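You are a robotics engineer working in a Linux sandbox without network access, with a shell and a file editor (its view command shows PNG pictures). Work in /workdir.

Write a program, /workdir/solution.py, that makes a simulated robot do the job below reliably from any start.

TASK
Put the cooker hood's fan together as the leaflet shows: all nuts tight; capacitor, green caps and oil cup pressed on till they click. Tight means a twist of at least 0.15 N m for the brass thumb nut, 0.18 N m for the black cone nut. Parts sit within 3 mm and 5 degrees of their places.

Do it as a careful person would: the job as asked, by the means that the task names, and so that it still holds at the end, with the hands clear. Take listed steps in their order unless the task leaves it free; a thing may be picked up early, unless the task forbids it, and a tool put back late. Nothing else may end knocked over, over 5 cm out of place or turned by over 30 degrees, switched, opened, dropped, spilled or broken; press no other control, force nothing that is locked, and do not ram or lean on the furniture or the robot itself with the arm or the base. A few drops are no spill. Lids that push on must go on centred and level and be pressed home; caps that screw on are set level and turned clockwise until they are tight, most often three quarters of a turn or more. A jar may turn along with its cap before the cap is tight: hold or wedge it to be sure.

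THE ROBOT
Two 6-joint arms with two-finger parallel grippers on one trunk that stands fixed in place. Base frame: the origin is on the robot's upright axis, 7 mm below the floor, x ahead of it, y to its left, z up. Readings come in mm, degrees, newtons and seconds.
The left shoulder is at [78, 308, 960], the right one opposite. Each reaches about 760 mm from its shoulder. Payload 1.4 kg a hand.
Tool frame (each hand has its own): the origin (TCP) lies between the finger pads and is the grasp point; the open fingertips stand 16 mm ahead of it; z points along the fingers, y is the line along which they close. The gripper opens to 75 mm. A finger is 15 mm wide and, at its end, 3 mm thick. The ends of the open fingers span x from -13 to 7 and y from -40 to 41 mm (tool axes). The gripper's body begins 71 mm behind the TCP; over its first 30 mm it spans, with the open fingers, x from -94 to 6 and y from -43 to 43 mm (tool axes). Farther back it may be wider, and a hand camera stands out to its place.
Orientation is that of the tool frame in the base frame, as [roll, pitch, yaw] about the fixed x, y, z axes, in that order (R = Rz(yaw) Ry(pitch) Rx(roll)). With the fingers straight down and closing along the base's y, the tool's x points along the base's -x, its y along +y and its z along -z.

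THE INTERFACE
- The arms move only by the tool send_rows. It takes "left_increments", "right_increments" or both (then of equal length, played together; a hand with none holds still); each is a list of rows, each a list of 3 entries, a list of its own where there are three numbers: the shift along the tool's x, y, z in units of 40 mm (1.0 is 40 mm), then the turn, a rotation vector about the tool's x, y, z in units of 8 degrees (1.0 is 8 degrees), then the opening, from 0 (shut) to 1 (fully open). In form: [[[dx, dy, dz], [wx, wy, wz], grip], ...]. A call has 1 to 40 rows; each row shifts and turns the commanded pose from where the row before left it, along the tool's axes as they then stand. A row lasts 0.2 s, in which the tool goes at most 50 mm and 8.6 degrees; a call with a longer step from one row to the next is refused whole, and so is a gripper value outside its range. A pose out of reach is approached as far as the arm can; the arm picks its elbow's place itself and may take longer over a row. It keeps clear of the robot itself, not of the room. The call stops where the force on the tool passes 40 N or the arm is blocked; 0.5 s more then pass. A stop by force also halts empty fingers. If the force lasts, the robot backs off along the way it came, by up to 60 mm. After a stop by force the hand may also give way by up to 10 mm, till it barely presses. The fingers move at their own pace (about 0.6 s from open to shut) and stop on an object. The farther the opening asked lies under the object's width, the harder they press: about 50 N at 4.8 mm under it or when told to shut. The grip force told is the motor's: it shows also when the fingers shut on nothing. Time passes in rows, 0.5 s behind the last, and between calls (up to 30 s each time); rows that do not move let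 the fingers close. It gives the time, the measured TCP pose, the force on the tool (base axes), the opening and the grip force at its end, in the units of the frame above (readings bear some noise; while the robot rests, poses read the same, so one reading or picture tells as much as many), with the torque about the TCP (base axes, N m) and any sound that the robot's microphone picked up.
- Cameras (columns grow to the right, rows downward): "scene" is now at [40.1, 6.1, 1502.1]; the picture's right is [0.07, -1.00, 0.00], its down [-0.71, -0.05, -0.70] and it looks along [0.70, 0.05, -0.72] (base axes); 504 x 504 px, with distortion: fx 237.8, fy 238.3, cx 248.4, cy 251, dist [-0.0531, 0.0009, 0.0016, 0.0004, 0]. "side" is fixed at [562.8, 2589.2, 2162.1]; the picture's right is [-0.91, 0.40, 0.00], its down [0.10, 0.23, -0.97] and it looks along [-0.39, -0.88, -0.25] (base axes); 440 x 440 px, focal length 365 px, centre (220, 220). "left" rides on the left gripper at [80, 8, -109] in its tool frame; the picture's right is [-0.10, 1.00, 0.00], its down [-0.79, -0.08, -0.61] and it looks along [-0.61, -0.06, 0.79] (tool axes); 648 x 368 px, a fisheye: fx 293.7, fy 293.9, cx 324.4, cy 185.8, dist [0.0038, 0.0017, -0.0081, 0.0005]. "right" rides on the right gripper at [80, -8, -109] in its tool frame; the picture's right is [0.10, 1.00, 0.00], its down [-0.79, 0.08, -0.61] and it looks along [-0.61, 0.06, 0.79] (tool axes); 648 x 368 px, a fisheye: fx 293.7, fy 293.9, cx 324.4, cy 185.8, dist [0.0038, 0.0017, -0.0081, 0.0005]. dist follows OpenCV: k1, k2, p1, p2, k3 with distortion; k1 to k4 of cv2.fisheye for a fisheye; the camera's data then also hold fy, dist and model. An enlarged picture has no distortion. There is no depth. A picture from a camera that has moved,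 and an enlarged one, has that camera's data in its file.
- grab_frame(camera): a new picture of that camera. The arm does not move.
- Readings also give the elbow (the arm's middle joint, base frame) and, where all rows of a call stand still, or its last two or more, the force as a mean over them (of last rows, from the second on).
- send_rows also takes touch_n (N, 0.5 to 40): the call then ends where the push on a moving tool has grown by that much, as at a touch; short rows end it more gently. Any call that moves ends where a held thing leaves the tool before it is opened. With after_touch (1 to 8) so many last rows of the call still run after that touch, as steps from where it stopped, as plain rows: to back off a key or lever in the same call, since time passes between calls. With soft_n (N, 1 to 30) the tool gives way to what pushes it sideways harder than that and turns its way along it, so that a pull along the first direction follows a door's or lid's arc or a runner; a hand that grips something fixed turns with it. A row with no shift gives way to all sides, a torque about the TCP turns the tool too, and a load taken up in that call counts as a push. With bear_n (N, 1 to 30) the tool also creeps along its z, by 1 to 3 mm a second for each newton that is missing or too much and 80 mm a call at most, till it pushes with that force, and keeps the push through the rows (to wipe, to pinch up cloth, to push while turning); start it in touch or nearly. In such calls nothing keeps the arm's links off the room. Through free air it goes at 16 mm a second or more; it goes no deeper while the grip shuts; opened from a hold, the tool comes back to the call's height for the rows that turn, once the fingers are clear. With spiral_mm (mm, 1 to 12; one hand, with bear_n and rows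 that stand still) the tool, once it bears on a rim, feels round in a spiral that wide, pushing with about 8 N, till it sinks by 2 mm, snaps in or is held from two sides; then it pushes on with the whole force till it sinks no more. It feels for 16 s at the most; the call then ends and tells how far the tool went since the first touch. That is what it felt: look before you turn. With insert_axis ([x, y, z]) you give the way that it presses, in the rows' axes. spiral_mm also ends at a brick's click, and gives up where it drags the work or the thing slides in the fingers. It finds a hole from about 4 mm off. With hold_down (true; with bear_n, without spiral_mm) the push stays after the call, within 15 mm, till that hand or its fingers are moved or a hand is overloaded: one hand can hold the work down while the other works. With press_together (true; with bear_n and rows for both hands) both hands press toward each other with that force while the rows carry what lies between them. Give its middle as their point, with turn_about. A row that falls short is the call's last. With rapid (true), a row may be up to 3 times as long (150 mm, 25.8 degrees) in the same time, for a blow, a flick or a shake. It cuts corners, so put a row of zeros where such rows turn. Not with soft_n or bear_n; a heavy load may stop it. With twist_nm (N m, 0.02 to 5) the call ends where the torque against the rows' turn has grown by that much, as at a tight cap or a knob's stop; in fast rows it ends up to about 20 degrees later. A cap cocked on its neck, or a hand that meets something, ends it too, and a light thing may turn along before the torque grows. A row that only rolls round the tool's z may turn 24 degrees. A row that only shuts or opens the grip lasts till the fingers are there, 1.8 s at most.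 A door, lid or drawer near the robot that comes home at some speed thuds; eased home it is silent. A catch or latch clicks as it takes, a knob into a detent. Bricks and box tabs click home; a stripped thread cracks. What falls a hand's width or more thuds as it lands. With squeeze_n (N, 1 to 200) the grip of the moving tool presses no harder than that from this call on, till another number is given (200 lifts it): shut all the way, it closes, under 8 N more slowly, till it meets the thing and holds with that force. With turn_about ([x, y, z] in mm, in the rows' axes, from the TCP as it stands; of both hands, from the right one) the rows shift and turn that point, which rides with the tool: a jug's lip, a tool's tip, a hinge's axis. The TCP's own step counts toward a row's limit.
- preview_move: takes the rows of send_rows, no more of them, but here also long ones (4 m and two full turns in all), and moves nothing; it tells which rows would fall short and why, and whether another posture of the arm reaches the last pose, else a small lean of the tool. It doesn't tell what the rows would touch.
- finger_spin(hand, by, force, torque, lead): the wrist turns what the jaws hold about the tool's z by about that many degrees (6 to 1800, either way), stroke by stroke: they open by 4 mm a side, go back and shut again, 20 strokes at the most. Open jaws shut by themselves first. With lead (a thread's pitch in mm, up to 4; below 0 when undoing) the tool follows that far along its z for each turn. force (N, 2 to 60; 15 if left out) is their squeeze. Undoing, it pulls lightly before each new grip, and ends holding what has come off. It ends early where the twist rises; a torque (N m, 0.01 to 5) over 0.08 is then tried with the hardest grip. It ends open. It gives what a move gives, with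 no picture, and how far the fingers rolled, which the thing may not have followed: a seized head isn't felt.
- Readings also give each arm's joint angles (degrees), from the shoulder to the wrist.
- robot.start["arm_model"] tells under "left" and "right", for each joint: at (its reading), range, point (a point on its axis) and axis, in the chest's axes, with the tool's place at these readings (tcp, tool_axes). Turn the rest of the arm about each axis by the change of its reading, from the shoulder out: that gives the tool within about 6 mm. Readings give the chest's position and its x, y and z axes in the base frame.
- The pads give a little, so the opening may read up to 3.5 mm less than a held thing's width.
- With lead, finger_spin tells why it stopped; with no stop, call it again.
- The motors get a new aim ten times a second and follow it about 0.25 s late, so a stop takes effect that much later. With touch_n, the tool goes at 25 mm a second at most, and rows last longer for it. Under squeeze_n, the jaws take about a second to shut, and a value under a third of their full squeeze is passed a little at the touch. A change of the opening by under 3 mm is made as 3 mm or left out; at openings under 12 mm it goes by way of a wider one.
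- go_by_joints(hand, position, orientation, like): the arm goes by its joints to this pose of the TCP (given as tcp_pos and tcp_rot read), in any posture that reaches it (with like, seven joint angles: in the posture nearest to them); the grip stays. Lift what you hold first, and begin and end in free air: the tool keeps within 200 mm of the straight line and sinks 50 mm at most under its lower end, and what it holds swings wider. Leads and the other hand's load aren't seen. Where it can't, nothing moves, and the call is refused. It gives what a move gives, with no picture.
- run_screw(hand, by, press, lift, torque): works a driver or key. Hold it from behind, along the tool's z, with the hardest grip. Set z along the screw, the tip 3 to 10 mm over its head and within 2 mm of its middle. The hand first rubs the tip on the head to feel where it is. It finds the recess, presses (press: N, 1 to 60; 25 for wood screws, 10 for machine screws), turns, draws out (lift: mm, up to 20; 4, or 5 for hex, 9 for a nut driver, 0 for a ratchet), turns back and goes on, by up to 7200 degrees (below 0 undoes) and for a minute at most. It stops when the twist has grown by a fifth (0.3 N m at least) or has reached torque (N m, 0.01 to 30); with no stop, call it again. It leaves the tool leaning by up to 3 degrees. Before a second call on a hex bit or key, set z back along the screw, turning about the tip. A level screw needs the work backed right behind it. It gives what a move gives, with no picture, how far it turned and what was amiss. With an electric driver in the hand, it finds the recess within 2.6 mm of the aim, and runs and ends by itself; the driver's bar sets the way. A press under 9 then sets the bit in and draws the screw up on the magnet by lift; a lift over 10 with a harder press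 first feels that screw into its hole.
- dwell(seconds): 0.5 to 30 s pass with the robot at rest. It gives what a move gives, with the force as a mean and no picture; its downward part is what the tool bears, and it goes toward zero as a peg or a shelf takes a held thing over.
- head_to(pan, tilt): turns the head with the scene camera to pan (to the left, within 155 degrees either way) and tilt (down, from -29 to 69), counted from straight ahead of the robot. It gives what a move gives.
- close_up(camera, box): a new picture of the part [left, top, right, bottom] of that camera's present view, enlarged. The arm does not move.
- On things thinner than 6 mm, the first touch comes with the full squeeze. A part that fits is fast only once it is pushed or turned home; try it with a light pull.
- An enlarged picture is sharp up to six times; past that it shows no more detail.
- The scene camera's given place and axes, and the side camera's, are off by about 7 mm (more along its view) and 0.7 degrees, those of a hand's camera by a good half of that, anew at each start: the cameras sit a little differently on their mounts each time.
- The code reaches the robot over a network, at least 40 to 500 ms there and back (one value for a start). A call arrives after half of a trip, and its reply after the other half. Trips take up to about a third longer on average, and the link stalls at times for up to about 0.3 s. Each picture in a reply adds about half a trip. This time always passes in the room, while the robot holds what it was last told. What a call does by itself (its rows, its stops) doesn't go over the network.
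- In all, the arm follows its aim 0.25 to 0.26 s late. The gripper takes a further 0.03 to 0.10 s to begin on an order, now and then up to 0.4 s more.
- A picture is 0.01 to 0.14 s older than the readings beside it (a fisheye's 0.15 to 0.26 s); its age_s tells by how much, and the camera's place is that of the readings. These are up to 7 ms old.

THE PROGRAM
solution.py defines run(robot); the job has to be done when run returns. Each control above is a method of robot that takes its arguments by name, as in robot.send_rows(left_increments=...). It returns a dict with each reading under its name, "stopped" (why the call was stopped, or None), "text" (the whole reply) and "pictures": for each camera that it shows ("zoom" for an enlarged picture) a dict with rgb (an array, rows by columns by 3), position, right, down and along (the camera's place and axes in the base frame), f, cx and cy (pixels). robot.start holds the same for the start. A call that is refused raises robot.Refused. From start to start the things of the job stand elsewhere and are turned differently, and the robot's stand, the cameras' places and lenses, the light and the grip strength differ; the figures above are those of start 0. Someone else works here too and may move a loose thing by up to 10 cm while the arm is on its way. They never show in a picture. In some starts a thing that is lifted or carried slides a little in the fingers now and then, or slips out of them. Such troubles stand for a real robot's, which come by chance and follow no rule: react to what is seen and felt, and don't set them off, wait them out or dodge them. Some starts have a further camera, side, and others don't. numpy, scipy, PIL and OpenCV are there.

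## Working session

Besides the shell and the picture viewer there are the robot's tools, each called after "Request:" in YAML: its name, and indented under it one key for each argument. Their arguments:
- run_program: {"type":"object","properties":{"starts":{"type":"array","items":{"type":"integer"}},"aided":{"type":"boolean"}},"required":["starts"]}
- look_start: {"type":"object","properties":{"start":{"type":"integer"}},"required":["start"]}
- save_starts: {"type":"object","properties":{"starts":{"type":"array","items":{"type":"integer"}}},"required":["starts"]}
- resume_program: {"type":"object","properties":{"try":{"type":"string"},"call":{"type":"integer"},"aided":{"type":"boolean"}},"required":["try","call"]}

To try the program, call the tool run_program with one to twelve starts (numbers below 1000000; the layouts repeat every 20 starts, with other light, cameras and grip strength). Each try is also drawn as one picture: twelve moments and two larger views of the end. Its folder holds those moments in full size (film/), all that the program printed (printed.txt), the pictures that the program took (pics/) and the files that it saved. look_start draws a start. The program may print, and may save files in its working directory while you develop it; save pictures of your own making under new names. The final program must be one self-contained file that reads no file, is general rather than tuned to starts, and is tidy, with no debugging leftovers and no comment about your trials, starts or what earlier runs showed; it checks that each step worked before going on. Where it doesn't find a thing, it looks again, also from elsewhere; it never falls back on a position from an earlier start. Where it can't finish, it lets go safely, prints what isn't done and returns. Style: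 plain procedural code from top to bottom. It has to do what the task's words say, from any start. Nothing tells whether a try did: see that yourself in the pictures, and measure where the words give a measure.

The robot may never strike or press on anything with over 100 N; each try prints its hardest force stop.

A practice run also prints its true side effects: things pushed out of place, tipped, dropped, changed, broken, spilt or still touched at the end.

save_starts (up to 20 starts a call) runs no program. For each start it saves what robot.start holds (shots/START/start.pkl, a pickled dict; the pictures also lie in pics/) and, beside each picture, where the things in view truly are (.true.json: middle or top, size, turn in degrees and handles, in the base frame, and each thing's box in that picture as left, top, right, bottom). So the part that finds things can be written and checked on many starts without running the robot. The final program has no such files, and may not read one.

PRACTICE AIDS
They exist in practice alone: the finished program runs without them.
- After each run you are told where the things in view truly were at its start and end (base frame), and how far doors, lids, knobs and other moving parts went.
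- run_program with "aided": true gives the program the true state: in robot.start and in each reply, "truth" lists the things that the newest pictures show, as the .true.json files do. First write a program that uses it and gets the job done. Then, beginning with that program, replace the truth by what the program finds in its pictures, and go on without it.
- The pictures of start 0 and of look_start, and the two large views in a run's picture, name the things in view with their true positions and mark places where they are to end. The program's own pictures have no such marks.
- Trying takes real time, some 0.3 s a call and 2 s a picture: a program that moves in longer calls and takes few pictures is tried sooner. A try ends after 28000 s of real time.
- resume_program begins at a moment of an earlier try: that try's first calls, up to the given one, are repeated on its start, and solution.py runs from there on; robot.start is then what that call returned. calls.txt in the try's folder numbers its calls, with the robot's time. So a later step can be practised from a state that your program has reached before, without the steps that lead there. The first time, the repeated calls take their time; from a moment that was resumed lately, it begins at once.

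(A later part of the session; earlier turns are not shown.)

```bash
cd /workdir; wc -l src/*.py
```

```text
    82 src/base0.py
    81 src/exp0.py
    29 src/m0_head.py
   192 src/m1_geometry.py
   107 src/m2_shapes.py
   209 src/m3_arm.py
   190 src/m4_paths.py
   292 src/m5_vision.py
   146 src/m6_calibrate.py
   328 src/m7_find.py
   411 src/m8_handle.py
   381 src/m8b_seat.py
    97 src/m8c_screw.py
   129 src/m8d_plate.py
   172 src/m9_run.py
   118 src/vis0.py
  2964 total
```

```bash
cd /workdir; cat src/m4_paths.py; cat tools/u64.py
```

```text
# ------------------------------------------------------------ keeping clear

# The gripper's body, its motor and wrist, the camera's stalk and the camera.
HAND_BOXES = np.array([[(-96, -45, -103), (8, 45, -66)], [(-79, -35, -215), (-9, 35, -101)],
                       [(-12, -15, -128), (80, 15, -112)],
                       [(78, -23, -139), (98, 23, -100)], [(69, -23, -129), (107, 23, -109)]], float)
WRIST_BOX = np.array([(-35, -33, -32), (92, 33, 105)], float)       # outward, sideways and up from the wrist
FINGER_DEPTHS = np.array([0, 3, 8, 14, 27.6, 56, 66, 73, 87])           # back from the tip
FINGER_THICKNESS = np.array([2.3, 3, 3.9, 4.9, 7.3, 19.4, 23.6, 27, 27])
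FINGER_BACK = np.array([-6.3, -8.4, -11.8, -16, -25.3, -45, -59, -93, -93])
FINGER_TIP = 16.0
HOME = np.array([-25.0, -15, 100, 75, 90, 0])
PATH_EFFORTS = ((22, 0), (8, 0), (8, 50), (4, 120))      # margins, and numbers of random postures
BODY_CORNERS = np.vstack([box_corners(box) for box in HAND_BOXES])
FINGER_CORNERS = np.array([(x, y, FINGER_TIP - depth)
                           for depth, thickness, back in zip(FINGER_DEPTHS, FINGER_THICKNESS, FINGER_BACK)
                           for x in (7, 0, back) for y in (0, thickness)])


def finger_corners(width, side):
    return (FINGER_CORNERS + (0, width / 2, 0)) * (1, side, 1)


def gap_to_hand(points, width):
    """Least distance from the hand to points given in the tool's frame."""
    points = points[(np.abs(points - (5, 0, -100)) < (130, 95, 145)).all(axis=1)]
    if not len(points):
        return 25.0
    x, out, depth = points[:, 0], np.abs(points[:, 1]) - width / 2, FINGER_TIP - points[:, 2]
    fingers = np.max([-depth, x - 7, (np.interp(depth, FINGER_DEPTHS, FINGER_BACK) - x) * 0.82, -out,
                      out - np.interp(depth, FINGER_DEPTHS, FINGER_THICKNESS), depth - 87], axis=0)
    boxes = np.maximum(HAND_BOXES[:, :1] - points, points - HAND_BOXES[:, 1:]).max(axis=2)
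    return min(fingers.min(), boxes.min())


def gap_to_wrist(hand, tool, points):
    """Least distance from the wrist's motors, one of which stands out away from the shoulder."""
    wrist = apply(tool, -WRIST_TO_TCP)
    slew = rot_z(heading(wrist - shoulder(hand)))
    x, _, z = -tool[:3, 2] @ slew
    local = (points[points[:, 2] > wrist[2] - 120] - wrist) @ slew @ rot_y(math.degrees(math.atan2(x, z)))
    return np.maximum(WRIST_BOX[0] - local, local - WRIST_BOX[1]).max(axis=1).min(initial=99)


def gap_to_robot(points):
    """Least distance to the room that the robot keeps free round its crossbar and its shoulders."""
    x, y, z = points[:, 0], np.abs(points[:, 1]) - 300, points[:, 2]
    crossbar = np.sqrt((x + 30) ** 2 + np.maximum(y - 120, 0) ** 2 + (z - 830) ** 2).min() - 213
    return min(crossbar, np.sqrt((x - 60) ** 2 + y ** 2 + (z - 920) ** 2).min() - 110)


def slabs():
    """The low things that lie on the table, each as its pose and its far top corner."""
    return WORLD['mats'] + [(WORLD['plate']['pose'], PLATE_SLAB)]


def gap_to_ground(points):
    """Least distance to table, mats and plate; from above, 2 mm closer counts as the same."""
    gap = points[:, 2].min() - WORLD['table'] + 2
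    for frame, corner in slabs():
        local = apply(invert(frame), points)
        beside = (np.abs(local[:, :2]) - corner[:2]).max(axis=1)
        gap = min(gap, np.maximum(beside, local[:, 2] - corner[2] + 2).min())
    return gap


def pose_of(thing):
    """A fitted part rides with the plate."""
    return WORLD['plate']['pose'] @ thing['seat'] if 'seat' in thing else thing['pose']


def middle_of(thing):
    return apply(pose_of(thing), SHAPES[thing['kind']]['centre'])


def reach_to(hand, thing):
    return length((middle_of(thing) - shoulder(hand))[:2])


def things(*but):
    """All known things that no hand holds."""
    left_out = [id(thing) for thing in but] + [id(arm['part']) for arm in ARM.values()]
    return [thing for thing in [WORLD['plate']] + WORLD['parts'] if id(thing) not in left_out]


def obstacles(*but, near=None):
    skins = [apply(pose_of(thing), SHAPES[thing['kind']]['skin']) for thing in things(*but)]
    points = np.vstack(skins + [WORLD['walls']])
    return points if near is None else points[np.linalg.norm(points - near, axis=1) < 270]


def clearance(hand, tool, width, points, load=None):
    """Least distance of the hand, and of its load (shape and hold), from everything."""
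    local = apply(invert(tool), points)
    corners = apply(tool, np.vstack([BODY_CORNERS, finger_corners(width, 1), finger_corners(width, -1)]))
    gap = min(gap_to_hand(local, width), gap_to_wrist(hand, tool, points), gap_to_ground(corners), gap_to_robot(corners))
    if load:
        shape, hold = load
        x, y, z = apply(invert(hold), local).T
        around = np.max([np.hypot(x, y) - shape['girth'], -z, z - shape['height']], axis=0)
        gap = min(gap, around.min(initial=99), gap_to_ground(apply(tool @ hold, shape['skin'][::5])))
    return gap


def load_of(hand):
    part = ARM[hand]['part']
    return part and (SHAPES[part['kind']], ARM[hand]['hold'])


def stepping_stones(hand, q):
    """Postures above and nearer than q, through which a path may go."""
    tool = tool_at(hand, q)
    outward = rot_z(-SIDE[hand] * q[0])
    stones = [np.r_[q[0], -5, 85, 60, 90, q[5] / 2], np.r_[q[0], HOME[1:]]]
    for rise, back in ((30, 0), (70, 0), (120, 0), (50, 60), (130, 60), (200, 40), (200, 130)):
        for pitch in (0, 8, 16, 28, 45):
            leaning = turned_about(tool, tool[:3, 3], rotation_of(-pitch * outward[:, 1]))
            stone = joints_for(hand, shifted(leaning, rise * UP - back * outward[:, 0]), 2)
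            if stone is not None:
                stones.append(stone)
                break
    return stones


def find_path(hand, goal, margin, scatter):
    """The shortest clear way over stepping stones and so many random postures, as joint-space corners, or None."""
    arm = ARM[hand]
    points, load, width = obstacles(), load_of(hand), max(arm['width'], arm['opening'])
    nodes = [arm['q'], goal] + stepping_stones(hand, arm['q']) + stepping_stones(hand, goal)
    for end, size in itertools.product(nodes[:2], np.linspace(10, 90, scatter)):
        step = WORLD['random'].normal((0, 0, 1, 0, 0, 0), (0.6, 0.6, 0.5, 0.3, 0.3, 0.4)) * size
        q = joints_for(hand, shifted(tool_at(hand, end) @ pose(rotation_of(step[3:])), step[:3]))
        if q is not None and clearance(hand, tool_at(hand, q), width, points, load) > margin:
            nodes.append(q)
    frames = [tool_at(hand, q) for q in nodes]
    ends = [(frame[:3, 3], clearance(hand, frame, width, points, load) - 1) for frame in frames[:2]]

    def span(i, j):
        step = difference(frames[i], frames[j])
        return length(step[:3]) + 2 * length(step[3:])

    def is_clear(i, j):
        for q in np.linspace(nodes[i], nodes[j], 2 + int(span(i, j) / 14))[1:]:
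            tool = tool_at(hand, q)
            needed = min([margin] + [gap + 0.2 * length(tool[:3, 3] - end) for end, gap in ends])
            if clearance(hand, tool, width, points, load) < needed:
                return False
        return True

    queue, reached = [(0.0, 0.0, [0])], set()
    while queue:
        _, cost, route = heapq.heappop(queue)
        here = route[-1]
        if here in reached or (here and not is_clear(route[-2], here)):
            continue
        if here == 1:
            return [nodes[i] for i in route]
        reached.add(here)
        for there in set(range(len(nodes))) - reached:
            total = cost + span(here, there) + 20
            heapq.heappush(queue, (total + span(there, 1), total, route + [there]))
    return None


def travel(hand, goal):
    """Takes an arm to these joint angles, clear of all known things and of the other arm; tells whether it got there."""
    if goal is None or not (goal is HOME or go_home(OTHER[hand])):
        return False
    for _ in range(2):
        corners = next(filter(None, (find_path(hand, goal, *effort) for effort in PATH_EFFORTS)), None)
        if not corners:
            note('NO PATH', hand, ARM[hand]['q'], goal)  #DEV
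            return False
        if follow(hand, paced(hand, corners, 40)) and is_near(hand, tool_at(hand, goal), 20):
            return True
        note('BUMP', hand, difference(tool_at(hand, goal), tool_now(hand)))  #DEV
        dropped = ARM[hand]['part'] and not is_holding(hand)
        WORLD['surprise'] = tool_now(hand)[:3, 3]
        glide(hand, shifted(tool_now(hand), (8, 0, 35)))
        if dropped or goal is not HOME:
            break
    return False


def go_home(hand):
    return np.abs(ARM[hand]['q'] - HOME).max() < 10 or travel(hand, HOME)


def park():
    return all([go_home(hand) for hand in SIDE])
"""dry run of the planner on saved stock states, with random tumbles (SEED=n)"""
from dev import *
import dev
exec(open('u10.py').read().split('import dev\n')[1].split('for s in map')[0].replace("ok=travel(hand,joints_for(hand,shifted(tool,28*UP)))","ok=travel_above(hand,tool,28)").replace("ok=travel(hand,joints_for(hand,shifted(frame@invert(ARM[hand]['hold']),22*UP),-3))","ok=travel_above(hand,frame@invert(ARM[hand]['hold']),22)"))
def tumble(p,rng):
    k=p['kind'];S=SHAPES[k];pts=obstacles(p)
    for _ in range(200):
        R=rot_z(rng.uniform(0,360))@rot_x(0 if k in BIG_KINDS+('oil cup',) else 90 if k=='capacitor' else rng.choice([0,90,90,180*(k!='cone nut')]))
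        m=middle_of(p)+rot_z(rng.uniform(0,360))[:,0]*rng.uniform(30,100);L=levels_near(m,min(S['girth'],81))
        if len(L)>1 or L[0]>WORLD['table']+11 or not on_bench(m,min(S['girth'],81)+5):continue
        m[2]=L[0]+resting_height(k,R);f=pose(R,m-R@S['centre']);sk=apply(f,S['skin'])[::3]
        near=pts[np.linalg.norm(pts-m,axis=1)<S['size']+10]
        if len(near) and (np.linalg.norm(near[:,None]-sk,axis=2).min()<7):continue
        if any(length((middle_of(o)-m)[:2])<max(LOOKS[o['kind']][3],LOOKS[k][3]) for o in loose() if o is not p):continue
        p['pose']=f;return
for run in sys.argv[1:]:
    load_state(run,'stock');OUT=[];t=time.time();WORLD['surprise']=None
    seed=int(os.environ.get('SEED',0));rng=np.random.default_rng(seed*1000+int(run[-3:]))
    if seed:
        for i in rng.choice(len(WORLD['parts']),5,replace=False):tumble(WORLD['parts'][i],rng)
    good=True
    try:
        bring_plate()
        for k,(places,_,_) in STEPS.items():
            OUT.append(k.split()[-1][:5].upper())
            if not loose(k):break
            for pl in places[:len(loose(k))]:
                if k=='housing':clear_for_housing()
                pickle.dump((ARM,WORLD,0,0),open('/workdir/runs/%s/state_dry%d.pkl'%(run,seed),'wb'))
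                h,p,g=fetch_and_put_on(k,pl)
                if k in SCREWED:p['goal']=p['seat'];h,t_,a=widest_stroke(p);OUT.append('S%s%d/%d'%(h[0],t_,a[0]-a[-1]))
    except RuntimeError as e:OUT.append('FAIL '+str(e));good=False
    s=' '.join(OUT)
    print(run[-3:],WORLD['plate']['pose'][:2,3].round(),'%.0fs'%(time.time()-t),s[-330:] if not good or '!' in s or os.environ.get('V') else 'ok %d %s'%(s.count(' v'),[o for o in OUT if o[:2] in('Sl','Sr')]),flush=True)
```

```bash
cd /workdir; cat src/m8_handle.py
```

```text
# ------------------------------------------------------ picking and setting down

# For each kind: the width that is gripped, the height of the pads on the part,
# the least height of the fingertips, and the squeeze in newtons.
GRIPS = {'capacitor': (18, 20, 14, 200), 'rubber mount': (20, 6, 2, 12), 'motor': (52, 18, 9, 200),
         'thumb nut': (22, 12.5, 4, 200), 'spacer': (18, 6, 2, 30), 'impeller': (24, 11, 6.6, 200),
         'cone nut': (27.5, 8, 2, 200), 'housing': (3, 116, 111.6, 200), 'green cap': (16, 9, 2.5, 30),
         'grease guard': (36, 35, 31.1, 200), 'oil cup': (46, 13, 4, 30)}
COLLAR_RADIUS = 51.5
AZIMUTHS = range(0, 360, 15)
UPRIGHT_TILTS = (12, 18, 6, 24, 0, 30, 36, 42, 48, 54, -12, -24, -36)


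def is_endwise(kind, grasp):
    """A grasp is its azimuth, its tilt and a side: of the housing's collar, or of another part's two ends."""
    return kind != 'housing' and grasp[2] != 0


def facing(kind, grasp):
    return rot_z(grasp[0]) @ rot_x(90 * grasp[2] * is_endwise(kind, grasp))


def grasp_pose(kind, grasp):
    """The tool's pose in the part's frame."""
    _, tilt, side = grasp
    _, height, floor, _ = GRIPS[kind]
    axes = facing(kind, grasp) @ rot_y(-tilt) @ FINGERS_DOWN
    if is_endwise(kind, grasp):
        return pose(axes, SHAPES[kind]['centre'] - axes @ PAD)
    tips = 6 * abs(axes[2, 2]) + 6.3 * abs(axes[2, 0])
    if abs(tilt) < 70:
        height = max(height, floor + tips)
    elif abs(tilt) > 110:
        height = min(height, SHAPES[kind]['height'] - 2 - tips)
    return pose(axes, height * UP + side * COLLAR_RADIUS * axes[:, 1] - axes @ PAD)


def grip_width(kind, grasp):
    if is_endwise(kind, grasp):
        return SHAPES[kind]['height']
    return 32 if kind == 'capacitor' and grasp[0] % 180 else GRIPS[kind][0]


def open_width(kind, grasp):
    return grip_width(kind, grasp) + (20 if kind == 'housing' else 12)


def posture_cost(hand, tools, width, points, least=3.5):
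    """How awkward these poses of the tool are, or None where one is out of reach or touches something."""
    joints = list(itertools.takewhile(lambda q: q is not None, (joints_for(hand, tool, 1) for tool in tools)))
    if len(joints) < len(tools):
        return None
    if min(clearance(hand, tool, width, points) for tool in tools) < least:
        return None
    gap = min(gap_to_hand(apply(invert(tool), points), width + 4) for tool in tools)
    return 1.5 * max(0, 10 - min(map(room_in_joints, joints))) + 2 * max(0, 8 - gap) + 0.04 * abs(joints[0][5])


def levelled(part):
    """A round part's frame, spun about its axis so that its y is level."""
    frame = part['pose']
    if part['kind'] in YAW_PERIOD or abs(frame[2, 2]) > 0.997:
        return frame
    return frame @ pose(rot_z(heading(frame[2])))


def picking_pose(kind, frame, grasp):
    """The tool's pose on a loose part, raised or shifted by what the fingertips need; None if that is too much."""
    tool = frame @ grasp_pose(kind, grasp)
    tips = np.vstack([finger_corners(width, side)[:12] for side in (1, -1)
                      for width in (grip_width(kind, grasp), open_width(kind, grasp))])
    by_curved_sides = kind != 'capacitor' and abs(frame[2, 2]) < 0.7 and not is_endwise(kind, grasp)
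    highest = min(apply(tool, PAD)[2] + (-1 if by_curved_sides else 4.5), apply(frame, SHAPES[kind]['skin'])[:, 2].max() - 4)
    for rise in np.arange(0, max(highest - apply(tool, tips)[:, 2].min(), 0.1), 0.5):
        for aside in (0, 1, -1):
            moved = shifted(tool, rise * UP + aside * min(3 * rise, 3.5) * np.cross(tool[:3, 1], UP))
            if gap_to_ground(apply(moved, tips)) > 3.6 - WORLD['slack']:
                return moved
    return None


def pick_cost(hand, kind, frame, grasp, points):
    nominal = frame @ grasp_pose(kind, grasp)
    if abs(nominal[2, 1]) > 0.45 or joints_for(hand, nominal) is None:
        return None
    if is_endwise(kind, grasp) and frame[2, :3] @ facing(kind, grasp)[:, 0] > -0.8:
        return None
    tool = picking_pose(kind, frame, grasp)
    failures = sum(length(difference(nominal, failed)) < 25 for failed in ARM[hand]['failed grasps'])
    if tool is None or failures > 1:
        return None
    tools = [shifted(tool, rise * UP) for rise in (0, 12, 28)]
    cost = posture_cost(hand, tools, open_width(kind, grasp), points, (2.3 if kind in BIG_KINDS else 3.5) - WORLD['slack'])
    return cost and (cost + 2 * length((tool - nominal)[:3, 3]) + 0.3 * abs(angle_between(tool[:3, 0], UP) - 102)
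                     + 15 * abs(tool[2, 1]) + 10 * is_endwise(kind, grasp) + 25 * failures)


def grasps_of(kind, tilts):
    azimuths = range(0, 360, 90) if kind == 'capacitor' else AZIMUTHS
    sides = (1, -1) if kind == 'housing' else (0,)
    endwise = itertools.product((0, 90, 180, 270), [tilt for tilt in tilts if tilt > 0], (1, -1))
    return list(itertools.product(azimuths, tilts, sides)) + list(endwise) * (90 in tilts)


def picks(hand, part, frame, tilts, *but):
    """The grasps with which this hand can take a part that lies at frame, the best first."""
    points = obstacles(*but, *[part] * (part['kind'] not in BIG_KINDS), near=frame[:3, 3])
    costs = [(pick_cost(hand, part['kind'], frame, grasp, points), grasp) for grasp in grasps_of(part['kind'], tilts)]
    return sorted(item for item in costs if item[0] is not None)


def sight_part(hand, part, extra):
    """Refines a loose part's pose from where the hand is now; tells whether it is there."""
    kind = part['kind']
    view, blockers = photograph(hand, middle_of(part), SHAPES[kind]['size'] + 12), blockers_for(hand, part)
    found = fit(view, model_of(kind), part['pose'], part['doubt'] + extra, blockers, widths=(7, 4, 2.5, 1.5, 1))
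    note('sight part', view['n'], found['score'], difference(found['pose'], part['pose']))  #DEV
    show(view, 'part %.2f' % found['score'], (model_of(kind), found['pose'], blockers))  #DEV
    if found['score'] < least_score(kind) - 0.08:
        return False
    part['pose'], part['doubt'] = found['pose'], found['doubt']
    return True


def in_base_axes(tool, doubt):
    axes = np.kron(np.eye(2), tool[:3, :3])
    return axes @ doubt @ axes.T


def sight_load(hand, view):
    """Measures how the part sits in the fingers, where it may have slid or turned."""
    arm = ARM[hand]
    tool, model = tool_now(hand), model_of(arm['part']['kind'])
    expected, blockers = tool @ arm['hold'], blockers_for(hand)[:-1]
    pivot = 0.5 if arm['part']['kind'] in SCREWED else 1.5
    found = fit(view, model, expected, in_base_axes(tool, spread(0.6, 0.4, 0.6, 0.6, pivot, 0.6)), blockers, expected)
    if found['score'] < arm['sharpness'] - 0.08:
        doubt = in_base_axes(tool, spread(3, 0.5, 3, 2, 4 * pivot, 2))
        fits = []
        for drop, turn in itertools.product(np.arange(0, min(0.7 * model[0][0]['height'], 22), 7), (-16, -8, 0, 8, 16)):
            guess = turned_about(shifted(expected, -drop * UP), apply(tool, PAD), rotation_of(turn * tool[:3, 1]))
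            other = fit(view, model, guess, doubt, blockers, widths=(9, 6, 4, 2.5, 1.5, 1))
            fits.append((other['support'] * (0.92 if turn else 1), other))
        best = max(fits, key=lambda item: item[0])[1]
        found = best if best['score'] > found['score'] + 0.1 else found
    note('load', view['n'], found['score'], difference(invert(tool) @ found['pose'], arm['hold']))  #DEV
    arm['hold'], arm['sharpness'] = invert(tool) @ found['pose'], max(found['score'], arm['sharpness'] - 0.04)


def photograph_load(hand):
    shape, hold = load_of(hand)
    return photograph(hand, apply(tool_now(hand) @ hold, 0.4 * shape['centre']), 1.1 * shape['size'] + 16)


def is_holding(hand):
    """Whether the part is still between the fingers. If not, it is taken to lie below them."""
    arm, part = ARM[hand], ARM[hand]['part']
    if part and abs(arm['width'] - arm['held_width']) > min(3.5, 0.6 * arm['held_width']):
        note('LOST', arm['part']['kind'], arm['width'], arm['held_width'])  #DEV
        let_go(hand, 12)
        lowest = apply(part['pose'], SHAPES[part['kind']]['skin'])[:, 2].min()
        part['pose'] = shifted(part['pose'], (levels_near(middle_of(part), 2)[-1] - lowest) * UP)
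    return arm['part'] is not None


def close_on(hand, part, width, squeeze):
    """Shuts the jaws on a part, and tells whether they hold something of this width."""
    arm = ARM[hand]
    set_jaws(hand, 0, squeeze)
    note('closed', part['kind'], arm['width'], width)  #DEV
    if not max(0.6, width - 4.5) < arm['width'] < width + 2.5:
        set_jaws(hand, width + 12)
        return False
    hold = invert(tool_now(hand)) @ pose_of(part)
    arm.update(part=part, hold=hold, first_hold=hold, held_width=arm['width'], sharpness=0.75)
    return True


def let_go(hand, extra):
    arm = ARM[hand]
    part, arm['part'] = arm['part'], None
    part['pose'], part['doubt'] = tool_now(hand) @ arm['hold'], spread(1, 1, 1, 3, 3, 3)
    set_jaws(hand, arm['held_width'] + extra)


def rise(hand, height, speed=12):
    return glide(hand, shifted(tool_now(hand), height * UP), speed)


def lift(hand, height):
    """Raises the load and tells whether it came along. How far the arm falls short tells a big part's weight."""
    part, goal = ARM[hand]['part'], shifted(tool_now(hand), height * UP)
    wanted = joints_for(hand, goal, -2.5)
    for _ in range(3):
        glide(hand, goal)
        if wanted is None or part['kind'] not in BIG_KINDS:
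            break
        sag = sag_per_newton(hand, wanted)
        extra = sag @ (wanted - ARM[hand]['q']) / (sag @ sag)
        part['weight'] = min(max(part.get('weight', 0) + extra, 0), 10)
        note('weight', part['weight'], wanted - ARM[hand]['q'], sag)  #DEV
        if extra < 1.5:
            break
    return is_holding(hand)


def travel_above(hand, tool, height):
    """Takes the hand to this height over a pose, or to as much of it as the arm reaches."""
    postures = (joints_for(hand, shifted(tool, share * height * UP), -3) for share in (1, 0.7, 0.4))
    return travel(hand, next((q for q in postures if q is not None), None))


def reach_for(hand, part, grip):
    """Lowers the open fingers round a part, guided by eye; tells whether they got there."""
    if not glide(hand, part['pose'] @ grip, 8):
        return False
    trim(hand, part['pose'] @ grip, 1)
    if not sight_part(hand, part, spread(1, 1, 0.3, 0.5, 0.5, 0.5)):
        return False
    trim(hand, part['pose'] @ grip, 0.8)
    note('at grasp', difference(part['pose'] @ grip, tool_now(hand)))  #DEV
    return is_near(hand, part['pose'] @ grip, 5)


def take_hold(hand, part, grasp):
    """Grips a part where it lies; tells whether the hand has it."""
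    arm, kind = ARM[hand], part['kind']
    note('PICK', hand, kind, grasp, part['pose'][:3, 3])  #DEV
    arm['opening'] = open_width(kind, grasp)
    tool = picking_pose(kind, part['pose'], grasp)
    if tool is None:
        return False
    if not travel_above(hand, tool, 28):
        arm['failed grasps'].append(tool)
        return False
    grip = invert(part['pose']) @ tool
    if not sight_part(hand, part, spread(2, 2, 1, 1, 1, 1)):
        WORLD['surprise'] = middle_of(part)
        return False
    if reach_for(hand, part, grip) and close_on(hand, part, grip_width(kind, grasp), GRIPS[kind][3]):
        pads = apply(arm['hold'] @ grip, PAD)
        squared = turned_about(arm['hold'], pads, swing((arm['hold'] @ grip)[:3, 1], (0, 1, 0)))
        arm['hold'] = shifted(squared, (0, -pads[1], 0))
        view = photograph_load(hand)
        sight_load(hand, view)
        show(view, 'held', (model_of(kind), tool_now(hand) @ arm['hold']))  #DEV
        return True
    arm['failed grasps'].append(tool)
    WORLD['surprise'] = middle_of(part)
    rise(hand, 28)
    return False


def pick(hand, part, grasp):
    return take_hold(hand, part, grasp) and lift(hand, 28)


def free_spots(part, hands, central=False):
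    """Flat places with room for a part, those that suit these hands first: beside the plate's lane, or in it."""
    shape = SHAPES[part['kind']]
    girth = shape['girth' if part['kind'] in BIG_KINDS else 'size']
    foot = min(girth, 81)
    points = obstacles(part)
    needed = np.where(points[:, 2] > WORLD['table'] + 55, girth, foot)
    spots = []
    for depth in np.arange(WORLD['edge'], WORLD['foot'][1], 25):
        for across in np.arange(WORLD['right'] - 125, WORLD['left'], 25):
            spot = apply(WORLD['bench'], (depth, across, 0))
            on_plate = np.abs(apply(invert(WORLD['plate']['pose']), spot)[:2]).max() < PLATE_SLAB[0]
            if (on_plate or abs(across) < 130 + girth) != central or not on_bench(spot, foot + 45):
                continue
            room, levels = (np.hypot(*(points - spot).T[:2]) - needed).min(), levels_near(spot, foot + 12)
            if room > 22 and len(levels) == 1:
                strain = sum(abs(length((spot - shoulder(hand))[:2]) - 370) for hand in hands)
                spots.append((strain - 2 * min(room, 90), (*spot[:2], levels[0])))
    chosen = []
    for _, spot in sorted(spots):
        if all(math.dist(spot, other) > 45 for other in chosen):
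            chosen.append(np.array(spot))
    return chosen[:14]


def setting_down(hand, part, grasp, quarters, spots, wanted):
    """Where a part in this grasp can be set down so that wanted holds: the tool's pose, or None.

    quarters is 0 for upright, 1 or -1 for on its side, and 2 or -2 for upside down.
    """
    kind = part['kind']
    tilt = grasp[1]
    exact = tilt - 90 * quarters
    pitches = [pitch for pitch in dict.fromkeys((exact, min(max(exact, -35), 46)))
               if abs(pitch - exact) < (3 if kind in BIG_KINDS else 14) and -46 < pitch < 70]
    if is_endwise(kind, grasp) and quarters != 1:
        return None
    grip, centre = grasp_pose(kind, grasp), SHAPES[kind]['centre']
    for spot, pitch in itertools.product(spots, pitches):
        points = obstacles(part, near=spot)
        for yaw in heading(spot - shoulder(hand)) + np.array([0, 25, -25, 50, -50, 75, -75, 100, -100]):
            released, resting = [rot_z(yaw) @ rot_y(angle) @ facing(kind, grasp).T for angle in (tilt - pitch, 90 * quarters)]
            tool = pose(released, spot + resting_height(kind, released) * UP - released @ centre) @ grip
            frame = pose(resting, spot + resting_height(kind, resting) * UP - resting @ centre)
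            cost = posture_cost(hand, [shifted(tool, height * UP) for height in (2.5, 30)], open_width(kind, grasp), points)
            if cost is not None and cost < 12 and wanted(frame):
                return tool @ invert(grip)
    return None


def room_below(hand, level):
    """How far the hand can sink till its load is at this level, or till it nears the ground itself."""
    arm, tool = ARM[hand], tool_now(hand)
    corners = np.vstack([BODY_CORNERS, finger_corners(arm['width'], 1), finger_corners(arm['width'], -1)])
    lowest = apply(tool @ arm['hold'], SHAPES[arm['part']['kind']]['skin'])[:, 2].min()
    return min(lowest - level, gap_to_ground(apply(tool, corners)) - 2.5)


def set_down(hand, frame):
    """Sets the held part down at frame and lets go of it, unless something is in the way."""
    arm = ARM[hand]
    note('SET DOWN', hand, frame[:3, 3], tilt_of(frame))  #DEV
    level = apply(frame, SHAPES[arm['part']['kind']]['skin'])[:, 2].min()
    tool, points = frame @ invert(arm['hold']), obstacles(near=frame[:3, 3])
    pivoted = angle_between(arm['hold'][:3, 2], arm['first_hold'][:3, 2]) > 12
    if pivoted or posture_cost(hand, [shifted(tool, 6 * UP)], arm['width'], points, 1) is None:
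        tool = frame @ invert(arm['first_hold'])
    if not (travel_above(hand, tool, 22) and is_holding(hand)):
        return
    sight_load(hand, photograph_load(hand))
    for _ in range(3):
        drop = room_below(hand, level)
        if drop < 4:
            trim(hand, shifted(tool_now(hand), -drop * UP), 0.6, 2)
            break
        rise(hand, 1 - drop, 6)
    note('down', room_below(hand, level))  #DEV
    if room_below(hand, level) < 14:
        let_go(hand, 12)
    else:
        WORLD['surprise'] = frame[:3, 3]
    rise(hand, 30)


def put_aside(hand, grasp):
    """Empties a hand: its part goes to a free spot, or else back to where it was taken from."""
    for attempt in range(4):
        if not is_holding(hand):
            return
        part = ARM[hand]['part']
        small = part['kind'] not in BIG_KINDS
        if small:
            review()
        spots = free_spots(part, [hand])[3 * attempt:]
        targets = (setting_down(hand, part, grasp, quarters, spots, lambda frame: True)
                   for quarters in (0, small * round(grasp[1] / 90)))
        set_down(hand, next((target for target in targets if target is not None), part['pose']))
    if is_holding(hand):
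        raise RuntimeError('there is no room to set the %s down' % ARM[hand]['part']['kind'])


def tilts_near(frame):
    return [tilt for tilt in range(-174, 181, 6) if abs(abs(tilt) - tilt_of(frame)) < 56]


def regrasp(part, placers, wanted, briefly=False):
    """Takes a part and sets it down nearer to upright, or else where it is easier to get at.

    If it is to stay there only briefly, that may be on or near the plate, which both hands reach.
    """
    frame = part['pose'] = levelled(part)
    lying = round(tilt_of(frame) / 90)
    options = {hand: picks(hand, part, frame, tilts_near(frame)) for hand in SIDE}

    def can_be_turned_up(at):
        tilts = (48, 54, -48, -42) if tilt_of(at) < 135 else (144, 138, -138, -132)
        return any(picks(hand, part, at, tilts) for hand in placers)

    aims = [(0, wanted, False)] + [(0, wanted, True)] * briefly
    aims += [(turns, can_be_turned_up, False) for turns in range(1, lying + 1)]
    aims += [(lying, lambda at: length((at - frame)[:2, 3]) > 40, False)]
    for turns, suits, central in aims:
        for hand in sorted(SIDE, key=lambda hand: options[hand][:1] or [(999,)]):
            spots = free_spots(part, {hand, placers[0]}, central) if options[hand] else []
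            best = {grasp[1:]: (cost, grasp) for cost, grasp in reversed(options[hand])}
            for _, grasp in sorted(best.values()):
                target = setting_down(hand, part, grasp, turns if grasp[1] > 0 else -turns, spots, suits)
                if target is not None:
                    if pick(hand, part, grasp):
                        set_down(hand, target)
                        put_aside(hand, grasp)
                    return True
    note('NO REGRASP', part['kind'], {hand: len(options[hand]) for hand in SIDE})  #DEV
    return False


def move_away(part):
    hands = sorted(SIDE, key=lambda hand: reach_to(hand, part))
    return not inspect(part) or regrasp(part, hands, lambda at: length((at - part['pose'])[:2, 3]) > 90)


def make_room_for(part):
    """Moves the loose neighbour that keeps most grasps off a part."""
    frame = levelled(part)

    def grasps_without(*others):
        return sum(len(picks(hand, part, frame, tilts_near(frame), *others)) for hand in SIDE)

    def distance(other):
        return length(middle_of(other) - middle_of(part)) - SHAPES[other['kind']]['girth']

    others = sorted([other for other in loose() if other is not part and distance(other) < 170], key=distance)
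    if grasps_without(*others) > grasps_without():
        move_away(max(others, key=grasps_without))
```

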